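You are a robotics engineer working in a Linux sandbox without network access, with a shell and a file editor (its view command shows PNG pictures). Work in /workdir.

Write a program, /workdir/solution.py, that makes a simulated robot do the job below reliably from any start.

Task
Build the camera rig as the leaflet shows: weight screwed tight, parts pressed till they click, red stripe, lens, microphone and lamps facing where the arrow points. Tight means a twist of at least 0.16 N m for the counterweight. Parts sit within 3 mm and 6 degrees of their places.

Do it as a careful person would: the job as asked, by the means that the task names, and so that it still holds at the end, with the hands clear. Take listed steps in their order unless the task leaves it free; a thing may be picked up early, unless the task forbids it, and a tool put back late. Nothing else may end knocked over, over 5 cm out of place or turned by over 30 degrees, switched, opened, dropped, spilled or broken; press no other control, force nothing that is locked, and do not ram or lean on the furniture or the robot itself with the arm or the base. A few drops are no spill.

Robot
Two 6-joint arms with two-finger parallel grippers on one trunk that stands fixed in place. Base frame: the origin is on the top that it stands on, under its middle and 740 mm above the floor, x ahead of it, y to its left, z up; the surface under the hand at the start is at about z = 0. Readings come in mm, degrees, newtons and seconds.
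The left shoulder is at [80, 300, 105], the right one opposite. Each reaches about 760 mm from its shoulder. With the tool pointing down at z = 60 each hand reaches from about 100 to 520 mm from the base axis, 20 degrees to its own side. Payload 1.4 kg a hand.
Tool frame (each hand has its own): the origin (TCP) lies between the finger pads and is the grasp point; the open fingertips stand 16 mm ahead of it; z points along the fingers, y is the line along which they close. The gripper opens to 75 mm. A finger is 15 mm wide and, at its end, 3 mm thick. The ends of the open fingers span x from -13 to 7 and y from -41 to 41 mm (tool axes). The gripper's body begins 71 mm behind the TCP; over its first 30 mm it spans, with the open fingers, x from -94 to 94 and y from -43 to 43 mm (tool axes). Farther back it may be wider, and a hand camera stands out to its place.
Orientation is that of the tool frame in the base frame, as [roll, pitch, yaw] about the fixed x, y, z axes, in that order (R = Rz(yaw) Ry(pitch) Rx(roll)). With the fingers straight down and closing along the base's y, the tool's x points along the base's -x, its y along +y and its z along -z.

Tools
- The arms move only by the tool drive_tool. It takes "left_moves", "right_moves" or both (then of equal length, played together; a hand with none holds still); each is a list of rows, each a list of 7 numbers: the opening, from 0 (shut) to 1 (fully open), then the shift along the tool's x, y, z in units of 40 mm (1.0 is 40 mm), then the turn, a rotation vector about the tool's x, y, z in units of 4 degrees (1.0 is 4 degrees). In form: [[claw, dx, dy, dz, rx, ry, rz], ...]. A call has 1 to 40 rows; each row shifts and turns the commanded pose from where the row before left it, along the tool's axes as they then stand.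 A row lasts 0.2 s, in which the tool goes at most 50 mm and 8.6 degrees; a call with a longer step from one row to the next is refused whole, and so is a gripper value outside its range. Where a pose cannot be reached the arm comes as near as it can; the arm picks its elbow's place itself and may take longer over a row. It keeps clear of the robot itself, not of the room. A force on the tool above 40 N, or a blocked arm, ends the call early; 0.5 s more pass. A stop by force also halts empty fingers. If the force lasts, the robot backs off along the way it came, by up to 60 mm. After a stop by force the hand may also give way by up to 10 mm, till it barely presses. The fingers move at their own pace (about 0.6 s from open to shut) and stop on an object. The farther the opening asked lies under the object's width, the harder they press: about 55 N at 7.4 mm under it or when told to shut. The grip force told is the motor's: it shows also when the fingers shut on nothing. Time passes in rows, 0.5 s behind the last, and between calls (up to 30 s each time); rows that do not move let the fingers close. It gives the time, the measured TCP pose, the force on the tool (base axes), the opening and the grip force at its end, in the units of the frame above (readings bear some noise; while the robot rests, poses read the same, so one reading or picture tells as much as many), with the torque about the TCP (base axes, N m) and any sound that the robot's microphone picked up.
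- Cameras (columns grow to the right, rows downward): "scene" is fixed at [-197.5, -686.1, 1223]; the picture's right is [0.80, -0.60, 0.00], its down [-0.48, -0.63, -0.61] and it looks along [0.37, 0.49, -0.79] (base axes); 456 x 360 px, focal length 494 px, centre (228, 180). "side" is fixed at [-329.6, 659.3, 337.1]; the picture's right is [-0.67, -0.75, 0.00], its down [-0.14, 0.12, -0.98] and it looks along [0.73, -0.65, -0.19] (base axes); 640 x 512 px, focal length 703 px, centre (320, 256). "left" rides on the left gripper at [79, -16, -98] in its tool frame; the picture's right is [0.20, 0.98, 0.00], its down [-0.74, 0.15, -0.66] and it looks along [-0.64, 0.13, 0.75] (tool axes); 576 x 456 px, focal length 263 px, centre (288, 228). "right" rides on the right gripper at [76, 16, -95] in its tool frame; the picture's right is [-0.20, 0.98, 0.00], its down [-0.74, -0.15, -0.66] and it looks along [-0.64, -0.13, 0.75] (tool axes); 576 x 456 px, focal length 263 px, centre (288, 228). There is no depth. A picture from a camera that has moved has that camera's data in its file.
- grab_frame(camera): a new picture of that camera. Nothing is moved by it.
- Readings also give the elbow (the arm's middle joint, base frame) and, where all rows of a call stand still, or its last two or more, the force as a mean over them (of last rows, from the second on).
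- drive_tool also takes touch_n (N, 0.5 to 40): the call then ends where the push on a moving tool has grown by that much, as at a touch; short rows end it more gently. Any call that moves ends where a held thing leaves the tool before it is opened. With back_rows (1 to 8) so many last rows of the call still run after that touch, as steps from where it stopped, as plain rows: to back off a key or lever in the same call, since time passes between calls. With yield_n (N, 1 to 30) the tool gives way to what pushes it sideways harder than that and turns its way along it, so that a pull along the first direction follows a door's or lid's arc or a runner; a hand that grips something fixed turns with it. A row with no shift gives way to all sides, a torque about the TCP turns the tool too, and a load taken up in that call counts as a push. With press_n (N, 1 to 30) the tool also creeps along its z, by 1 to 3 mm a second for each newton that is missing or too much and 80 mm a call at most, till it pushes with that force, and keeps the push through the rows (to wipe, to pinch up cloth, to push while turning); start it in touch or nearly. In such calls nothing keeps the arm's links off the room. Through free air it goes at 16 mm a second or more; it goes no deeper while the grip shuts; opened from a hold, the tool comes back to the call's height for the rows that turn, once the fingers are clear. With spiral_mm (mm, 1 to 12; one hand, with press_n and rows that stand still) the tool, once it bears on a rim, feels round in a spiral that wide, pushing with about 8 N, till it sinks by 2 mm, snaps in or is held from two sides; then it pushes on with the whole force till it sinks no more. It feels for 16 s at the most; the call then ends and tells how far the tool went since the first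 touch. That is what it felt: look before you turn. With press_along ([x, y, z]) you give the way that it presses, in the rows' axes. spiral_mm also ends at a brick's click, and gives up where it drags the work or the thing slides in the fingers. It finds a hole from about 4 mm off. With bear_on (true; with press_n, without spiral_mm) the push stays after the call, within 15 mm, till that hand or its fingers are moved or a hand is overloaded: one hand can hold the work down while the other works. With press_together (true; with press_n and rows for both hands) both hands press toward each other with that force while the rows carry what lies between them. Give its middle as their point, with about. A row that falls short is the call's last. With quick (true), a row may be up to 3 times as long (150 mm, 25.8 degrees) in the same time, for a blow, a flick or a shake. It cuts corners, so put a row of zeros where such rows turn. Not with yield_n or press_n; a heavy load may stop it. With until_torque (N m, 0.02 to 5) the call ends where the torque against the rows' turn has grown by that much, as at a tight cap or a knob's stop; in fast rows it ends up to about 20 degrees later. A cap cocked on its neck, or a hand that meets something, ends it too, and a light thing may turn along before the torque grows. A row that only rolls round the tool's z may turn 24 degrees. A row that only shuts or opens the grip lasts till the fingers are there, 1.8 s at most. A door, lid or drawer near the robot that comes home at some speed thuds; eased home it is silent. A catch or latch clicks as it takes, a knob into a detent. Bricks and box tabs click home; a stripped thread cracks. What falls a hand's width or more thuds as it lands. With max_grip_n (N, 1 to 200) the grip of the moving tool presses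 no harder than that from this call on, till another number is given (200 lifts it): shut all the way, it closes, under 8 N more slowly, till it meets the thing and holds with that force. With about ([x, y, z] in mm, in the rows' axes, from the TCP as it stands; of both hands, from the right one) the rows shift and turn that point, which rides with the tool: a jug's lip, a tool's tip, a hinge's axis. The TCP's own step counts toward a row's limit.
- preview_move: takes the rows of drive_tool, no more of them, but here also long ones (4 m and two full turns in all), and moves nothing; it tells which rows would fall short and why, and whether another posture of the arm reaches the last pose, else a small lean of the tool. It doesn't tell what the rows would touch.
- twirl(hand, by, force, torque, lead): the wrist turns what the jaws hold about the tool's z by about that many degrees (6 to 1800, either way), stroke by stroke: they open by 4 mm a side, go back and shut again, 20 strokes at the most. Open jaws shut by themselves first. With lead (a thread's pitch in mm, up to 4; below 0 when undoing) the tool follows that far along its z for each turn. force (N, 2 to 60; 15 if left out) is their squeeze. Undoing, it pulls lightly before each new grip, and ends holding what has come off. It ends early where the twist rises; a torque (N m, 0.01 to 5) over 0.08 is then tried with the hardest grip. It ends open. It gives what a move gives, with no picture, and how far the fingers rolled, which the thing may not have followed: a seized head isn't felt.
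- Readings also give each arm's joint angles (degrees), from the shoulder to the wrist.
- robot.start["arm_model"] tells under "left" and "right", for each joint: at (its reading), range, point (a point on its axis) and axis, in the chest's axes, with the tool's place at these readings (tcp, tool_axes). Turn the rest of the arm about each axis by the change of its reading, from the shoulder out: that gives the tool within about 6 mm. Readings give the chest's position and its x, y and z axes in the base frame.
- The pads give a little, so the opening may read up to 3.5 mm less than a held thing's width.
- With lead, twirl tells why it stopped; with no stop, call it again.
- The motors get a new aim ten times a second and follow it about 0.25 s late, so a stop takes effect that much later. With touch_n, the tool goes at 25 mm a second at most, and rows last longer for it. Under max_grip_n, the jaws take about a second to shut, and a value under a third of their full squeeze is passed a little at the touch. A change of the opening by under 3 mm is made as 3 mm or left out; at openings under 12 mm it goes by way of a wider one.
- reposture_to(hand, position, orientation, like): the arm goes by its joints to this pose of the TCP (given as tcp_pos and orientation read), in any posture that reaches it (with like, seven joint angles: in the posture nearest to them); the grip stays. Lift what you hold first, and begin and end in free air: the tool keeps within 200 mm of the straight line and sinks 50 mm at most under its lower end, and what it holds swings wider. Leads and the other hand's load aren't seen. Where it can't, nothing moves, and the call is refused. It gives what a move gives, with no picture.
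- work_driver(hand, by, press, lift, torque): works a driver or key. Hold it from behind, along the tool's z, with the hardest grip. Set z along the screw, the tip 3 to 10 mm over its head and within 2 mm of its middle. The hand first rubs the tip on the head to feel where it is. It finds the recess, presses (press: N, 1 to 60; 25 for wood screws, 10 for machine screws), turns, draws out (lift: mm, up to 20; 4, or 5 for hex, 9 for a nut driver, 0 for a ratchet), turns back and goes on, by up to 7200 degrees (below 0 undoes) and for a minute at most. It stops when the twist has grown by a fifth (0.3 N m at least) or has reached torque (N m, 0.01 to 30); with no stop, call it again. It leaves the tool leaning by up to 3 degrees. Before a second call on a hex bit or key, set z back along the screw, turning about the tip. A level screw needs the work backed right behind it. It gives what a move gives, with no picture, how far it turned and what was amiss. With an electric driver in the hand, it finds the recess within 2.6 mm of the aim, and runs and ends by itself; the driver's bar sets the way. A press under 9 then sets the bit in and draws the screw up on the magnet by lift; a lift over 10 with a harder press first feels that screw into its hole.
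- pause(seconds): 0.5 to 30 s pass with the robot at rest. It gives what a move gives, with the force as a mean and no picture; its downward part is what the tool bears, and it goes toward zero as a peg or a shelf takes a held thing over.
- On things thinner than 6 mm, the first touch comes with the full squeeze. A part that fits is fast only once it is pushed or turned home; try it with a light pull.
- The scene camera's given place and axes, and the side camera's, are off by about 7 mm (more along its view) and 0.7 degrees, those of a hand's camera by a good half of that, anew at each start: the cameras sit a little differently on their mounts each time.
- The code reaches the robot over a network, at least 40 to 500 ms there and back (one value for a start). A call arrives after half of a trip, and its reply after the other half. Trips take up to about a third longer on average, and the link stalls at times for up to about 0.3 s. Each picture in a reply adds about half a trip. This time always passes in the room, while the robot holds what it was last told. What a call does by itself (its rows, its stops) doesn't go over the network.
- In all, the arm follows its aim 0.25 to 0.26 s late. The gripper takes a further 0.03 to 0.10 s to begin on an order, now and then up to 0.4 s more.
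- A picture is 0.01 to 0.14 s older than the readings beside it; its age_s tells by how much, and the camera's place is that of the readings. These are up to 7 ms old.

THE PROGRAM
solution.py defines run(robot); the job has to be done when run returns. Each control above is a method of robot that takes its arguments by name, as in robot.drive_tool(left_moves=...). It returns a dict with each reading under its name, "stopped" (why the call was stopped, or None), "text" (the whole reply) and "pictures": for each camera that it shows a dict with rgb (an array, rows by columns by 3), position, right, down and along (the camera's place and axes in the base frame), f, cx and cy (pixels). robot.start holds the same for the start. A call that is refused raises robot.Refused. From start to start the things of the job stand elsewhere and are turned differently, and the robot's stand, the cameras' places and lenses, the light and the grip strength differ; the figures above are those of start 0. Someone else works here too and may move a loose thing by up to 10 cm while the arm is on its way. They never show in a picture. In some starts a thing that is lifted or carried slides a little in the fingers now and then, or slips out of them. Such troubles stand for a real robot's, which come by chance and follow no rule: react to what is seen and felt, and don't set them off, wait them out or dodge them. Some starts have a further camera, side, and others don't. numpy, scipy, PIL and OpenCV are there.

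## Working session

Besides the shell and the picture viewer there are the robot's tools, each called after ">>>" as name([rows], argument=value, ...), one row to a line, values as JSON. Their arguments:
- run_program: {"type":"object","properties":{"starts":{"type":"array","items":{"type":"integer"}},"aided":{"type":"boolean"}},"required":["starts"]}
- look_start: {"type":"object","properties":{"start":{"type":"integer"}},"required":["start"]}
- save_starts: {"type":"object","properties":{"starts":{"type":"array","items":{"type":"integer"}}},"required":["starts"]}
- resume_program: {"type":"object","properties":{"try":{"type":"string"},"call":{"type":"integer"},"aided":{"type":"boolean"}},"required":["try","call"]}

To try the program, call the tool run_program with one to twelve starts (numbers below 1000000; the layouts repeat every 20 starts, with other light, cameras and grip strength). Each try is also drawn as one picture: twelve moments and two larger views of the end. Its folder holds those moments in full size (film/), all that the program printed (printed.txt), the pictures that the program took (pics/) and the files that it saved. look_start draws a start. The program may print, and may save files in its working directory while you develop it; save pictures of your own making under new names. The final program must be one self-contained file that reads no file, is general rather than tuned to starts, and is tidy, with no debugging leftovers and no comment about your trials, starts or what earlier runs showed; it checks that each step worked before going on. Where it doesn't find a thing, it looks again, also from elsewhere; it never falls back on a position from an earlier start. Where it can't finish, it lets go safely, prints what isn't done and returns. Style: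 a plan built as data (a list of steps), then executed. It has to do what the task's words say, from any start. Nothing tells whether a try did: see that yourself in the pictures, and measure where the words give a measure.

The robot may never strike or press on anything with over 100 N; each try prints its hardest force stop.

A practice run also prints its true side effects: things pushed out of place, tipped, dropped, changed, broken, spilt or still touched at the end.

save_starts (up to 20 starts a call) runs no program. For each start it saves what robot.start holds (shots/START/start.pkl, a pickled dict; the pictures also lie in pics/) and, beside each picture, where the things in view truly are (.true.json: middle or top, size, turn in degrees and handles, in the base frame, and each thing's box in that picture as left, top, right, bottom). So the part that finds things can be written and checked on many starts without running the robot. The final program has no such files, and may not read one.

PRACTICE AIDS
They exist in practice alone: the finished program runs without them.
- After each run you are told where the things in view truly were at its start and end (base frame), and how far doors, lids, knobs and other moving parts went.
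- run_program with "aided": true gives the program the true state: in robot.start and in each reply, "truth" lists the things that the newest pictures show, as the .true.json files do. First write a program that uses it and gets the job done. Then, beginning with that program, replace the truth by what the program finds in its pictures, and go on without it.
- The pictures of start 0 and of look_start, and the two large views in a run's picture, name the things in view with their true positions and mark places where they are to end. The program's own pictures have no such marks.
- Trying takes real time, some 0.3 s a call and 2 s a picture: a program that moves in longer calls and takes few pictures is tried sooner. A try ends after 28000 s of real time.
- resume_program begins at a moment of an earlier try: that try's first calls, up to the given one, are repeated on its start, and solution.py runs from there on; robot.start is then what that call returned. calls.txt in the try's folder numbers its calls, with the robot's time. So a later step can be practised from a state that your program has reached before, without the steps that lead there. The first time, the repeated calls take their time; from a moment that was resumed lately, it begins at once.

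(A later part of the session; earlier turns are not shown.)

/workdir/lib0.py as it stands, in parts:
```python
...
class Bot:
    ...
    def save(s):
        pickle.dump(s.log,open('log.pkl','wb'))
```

View /workdir/v/m0.png

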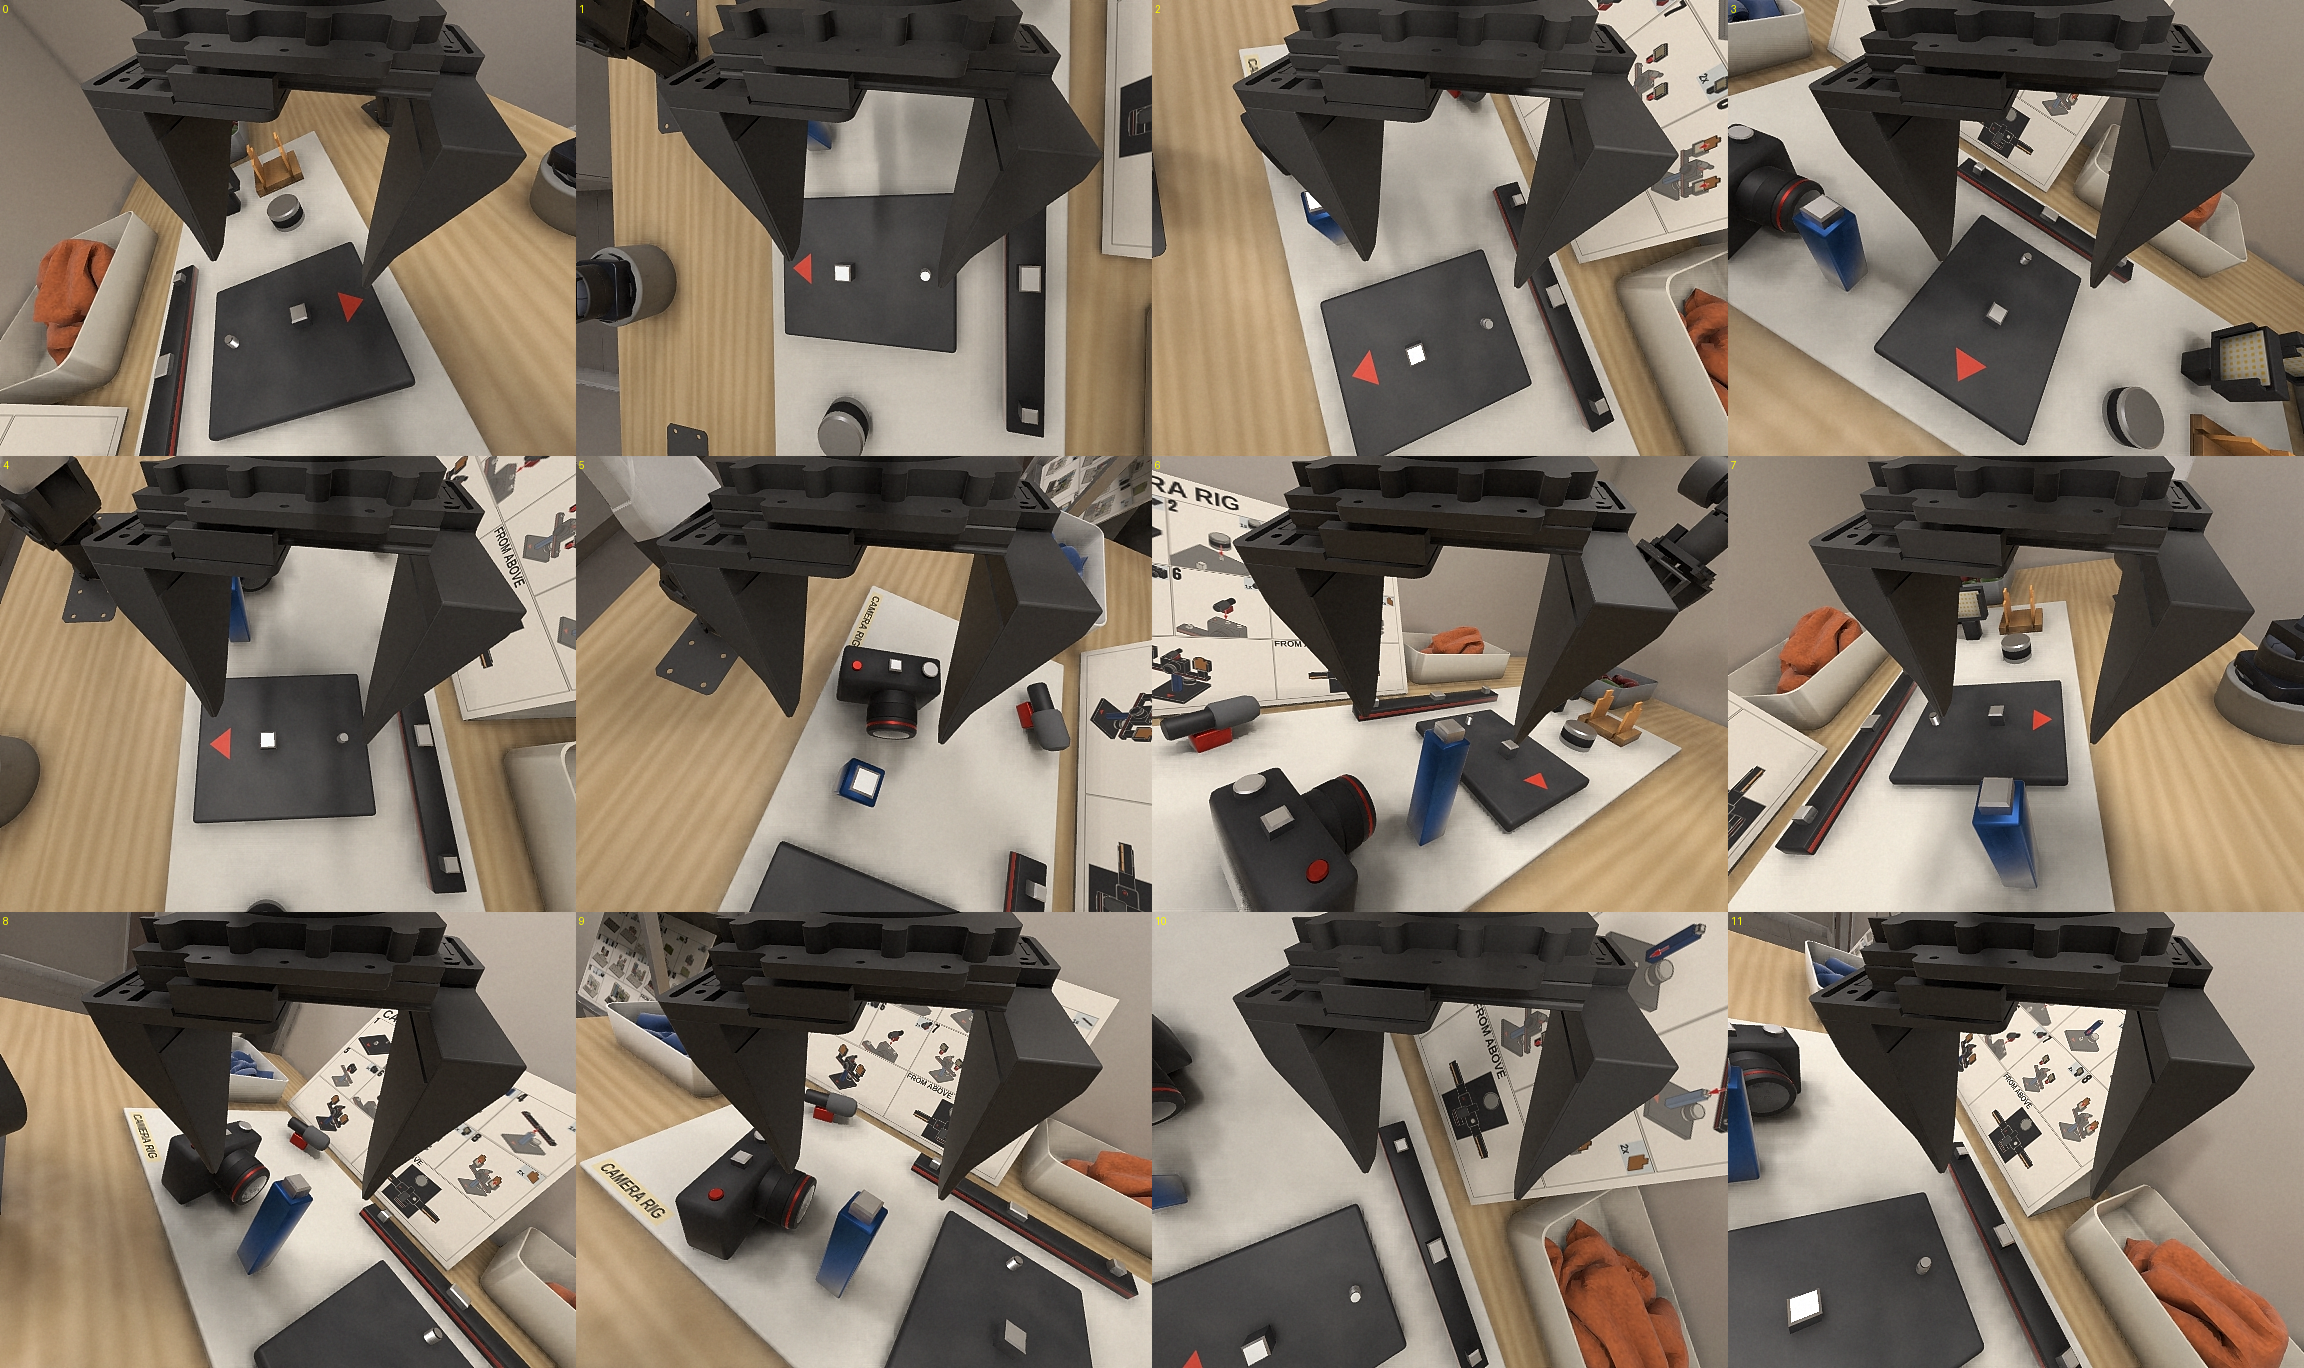

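View /workdir/v/m1.png

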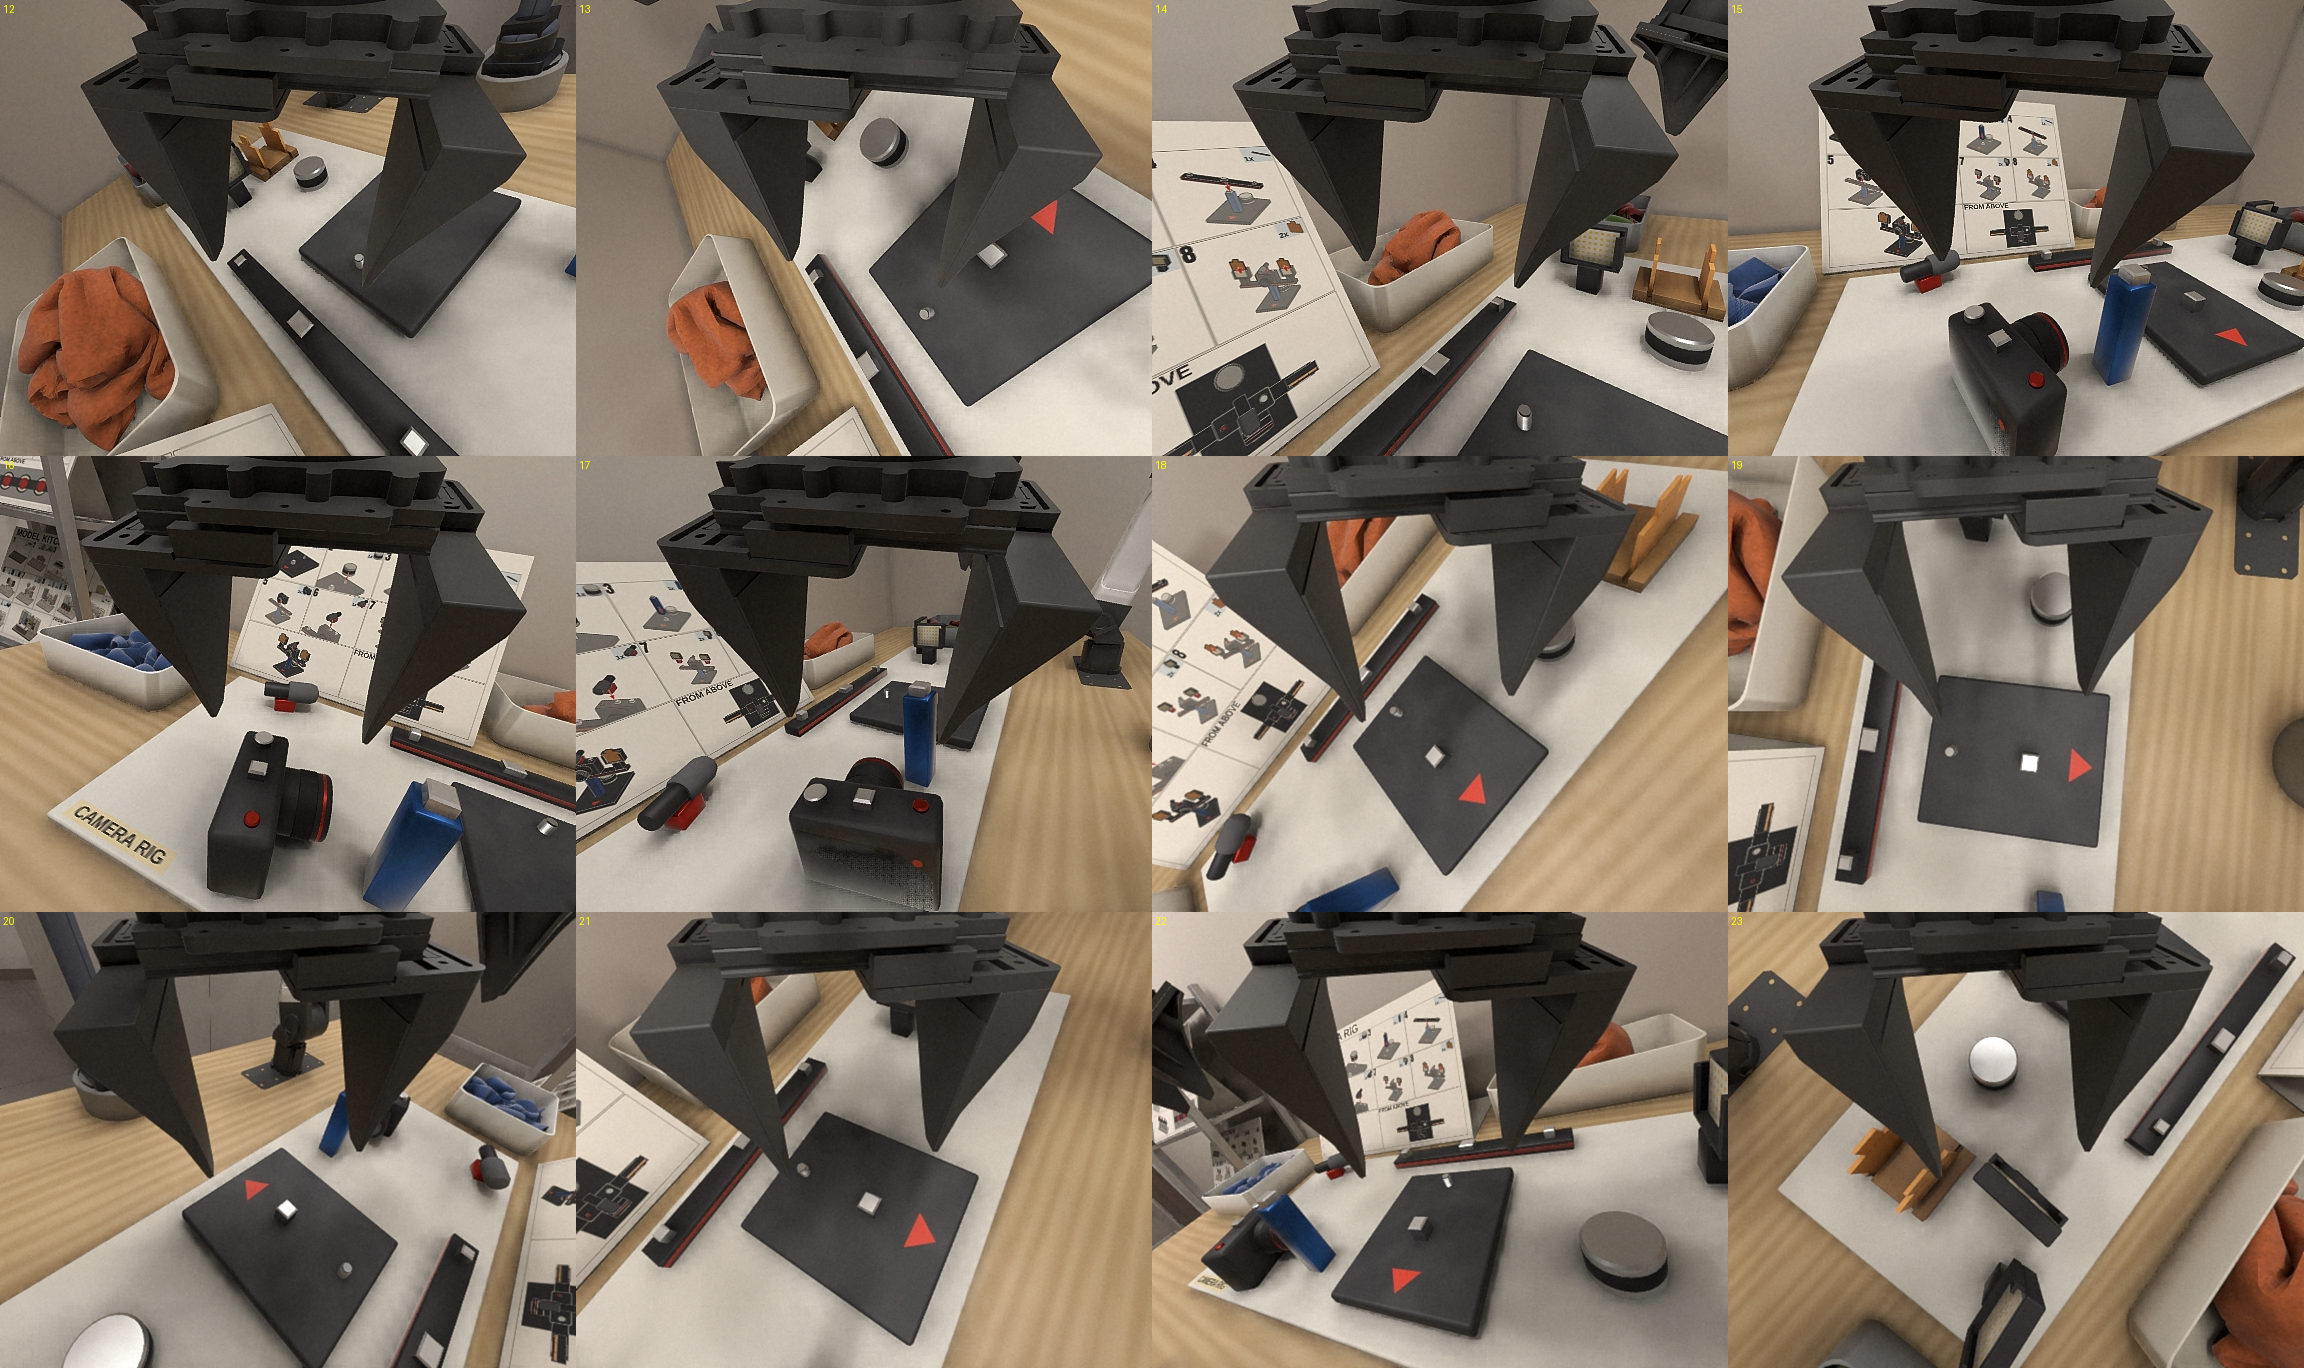

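View /workdir/v/m2.png

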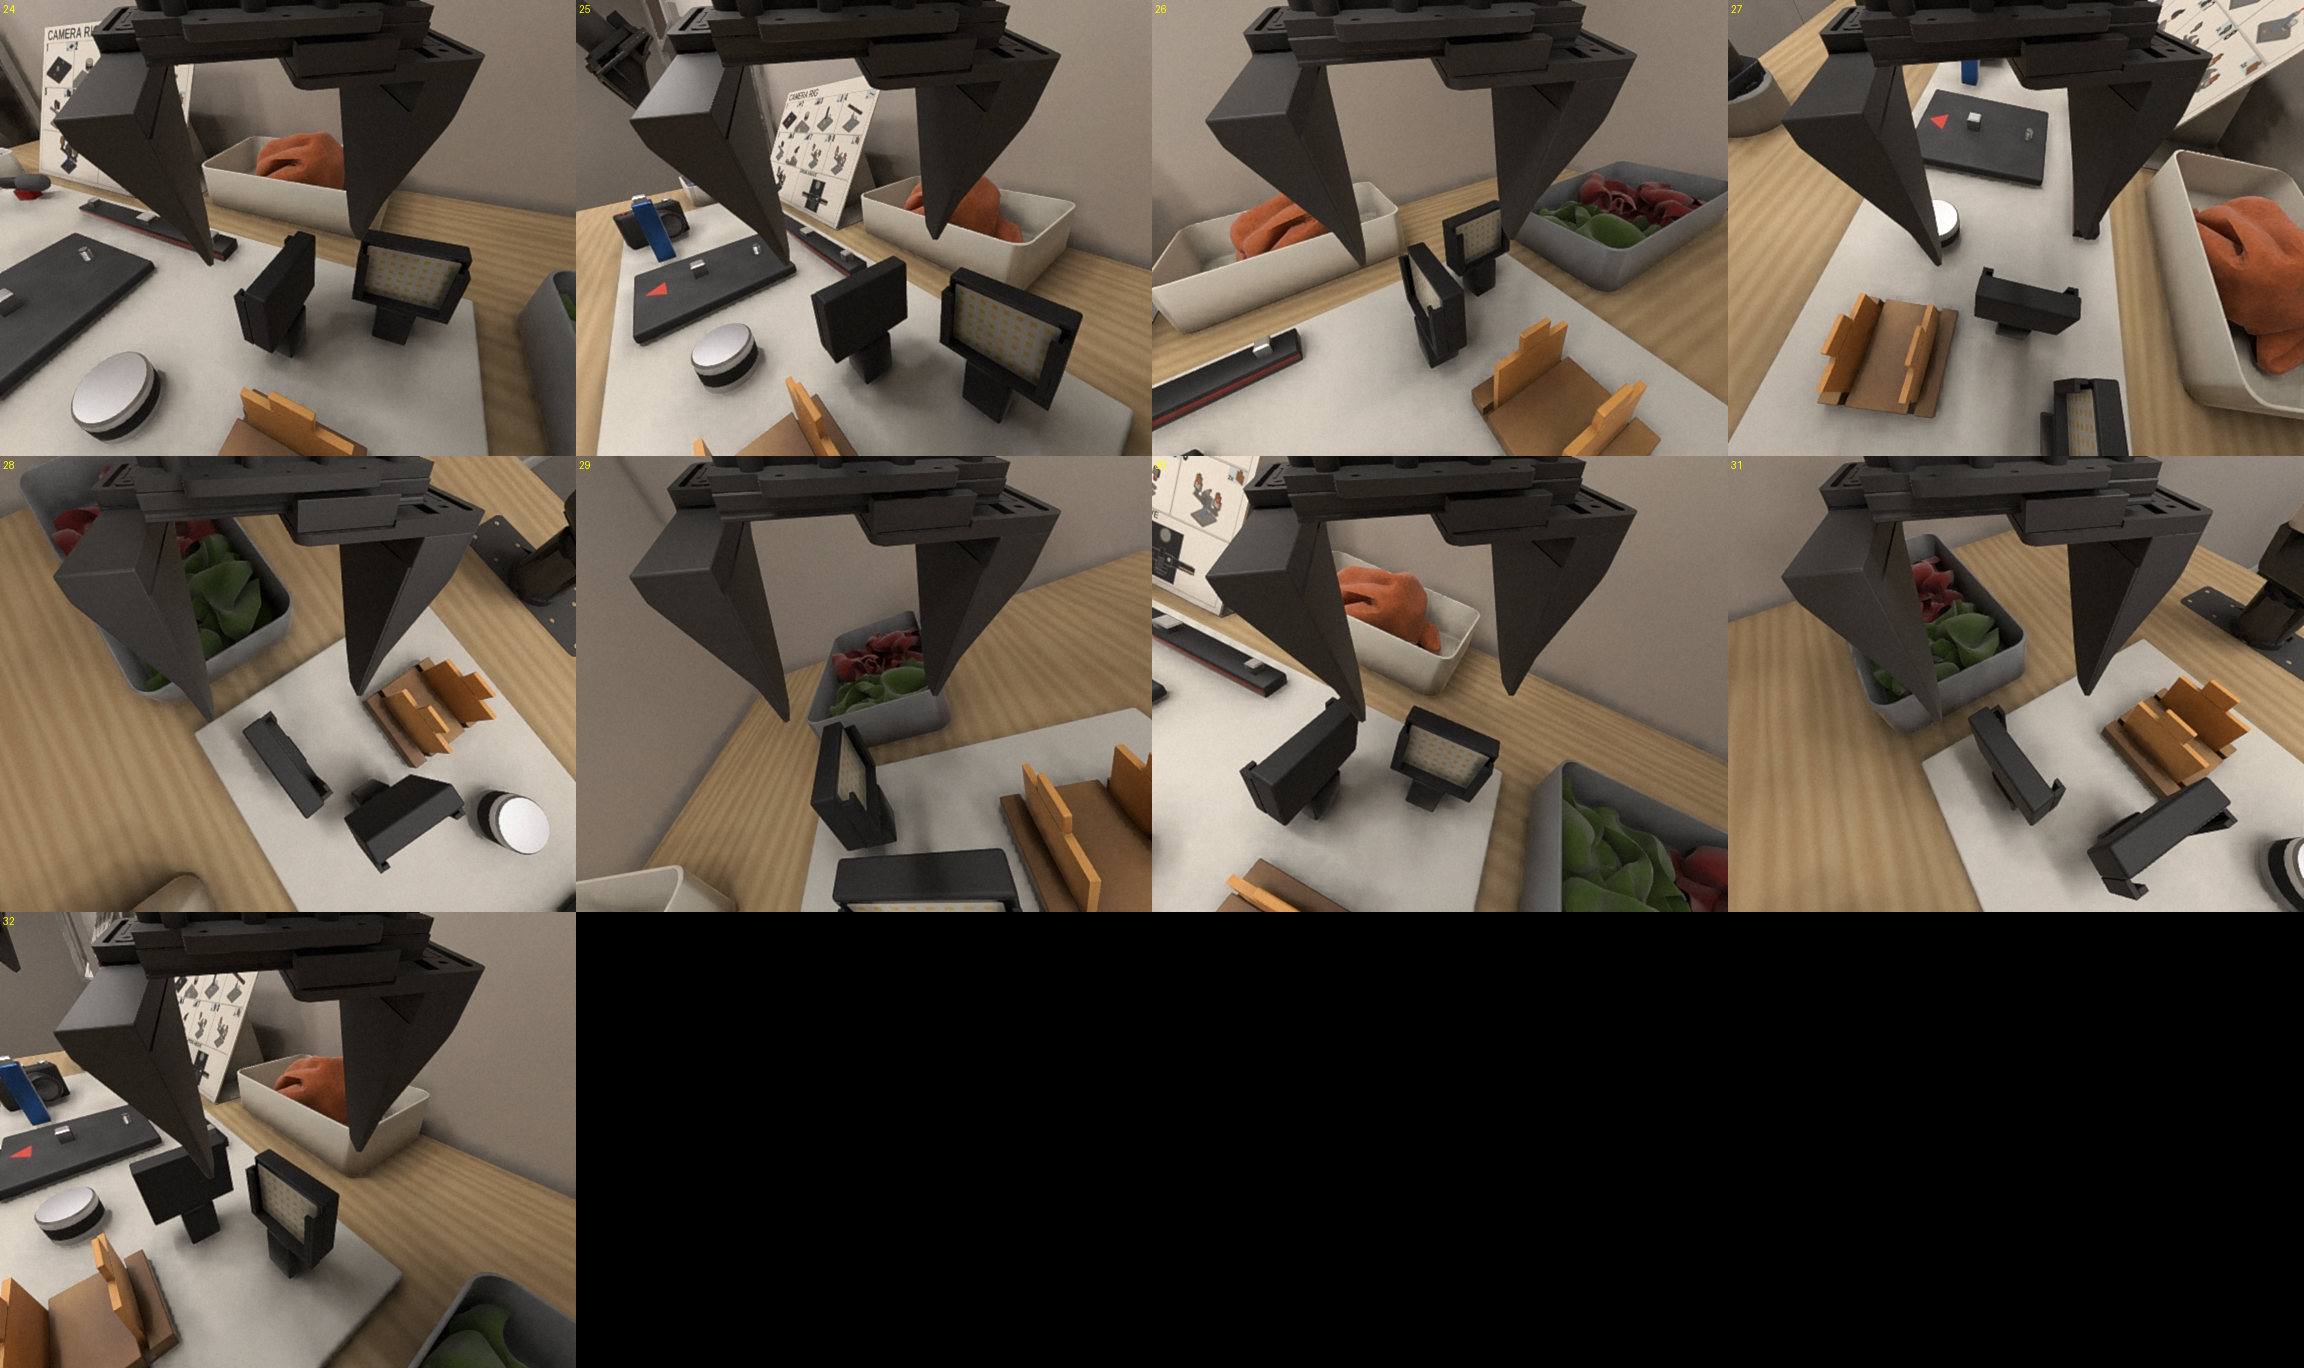

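```bash
cd /workdir; cat > crop.py <<'EOF'
import pickle, numpy as np
from PIL import Image, ImageDraw
def crops(L,items,out='v/a.png',s=4,W=1800,gamma=0.6):
    ims=[]
    for i,box in items:
        a=L[i]['pic']['rgb'] if isinstance(L[i],dict) else L[i]
        a=(255*(a/255.)**gamma).astype(np.uint8)
        im=Image.fromarray(a).rotate(180).crop(box); im=im.resize((im.width*s,im.height*s),Image.BICUBIC)
        ImageDraw.Draw(im).text((3,3),str(i),fill=(255,0,0)); ims.append(im)
    x=y=hh=0; pos=[]
    for im in ims:
        if x+im.width>W: x=0;y+=hh;hh=0
        pos.append((x,y)); x+=im.width; hh=max(hh,im.height)
    O=Image.new('RGB',(W,y+hh))
    for im,p in zip(ims,pos): O.paste(im,p)
    O.save(out)
EOF
python3 -c "
from crop import *
L=pickle.load(open('runs/004_start1/log.pkl','rb'))
crops(L,[(25,(355,255,515,430)),(31,(230,240,510,450)),(3,(445,310,576,420)),(14,(400,210,576,380)),(27,(235,255,365,345))],s=4)"
```

```text
(no output)
```

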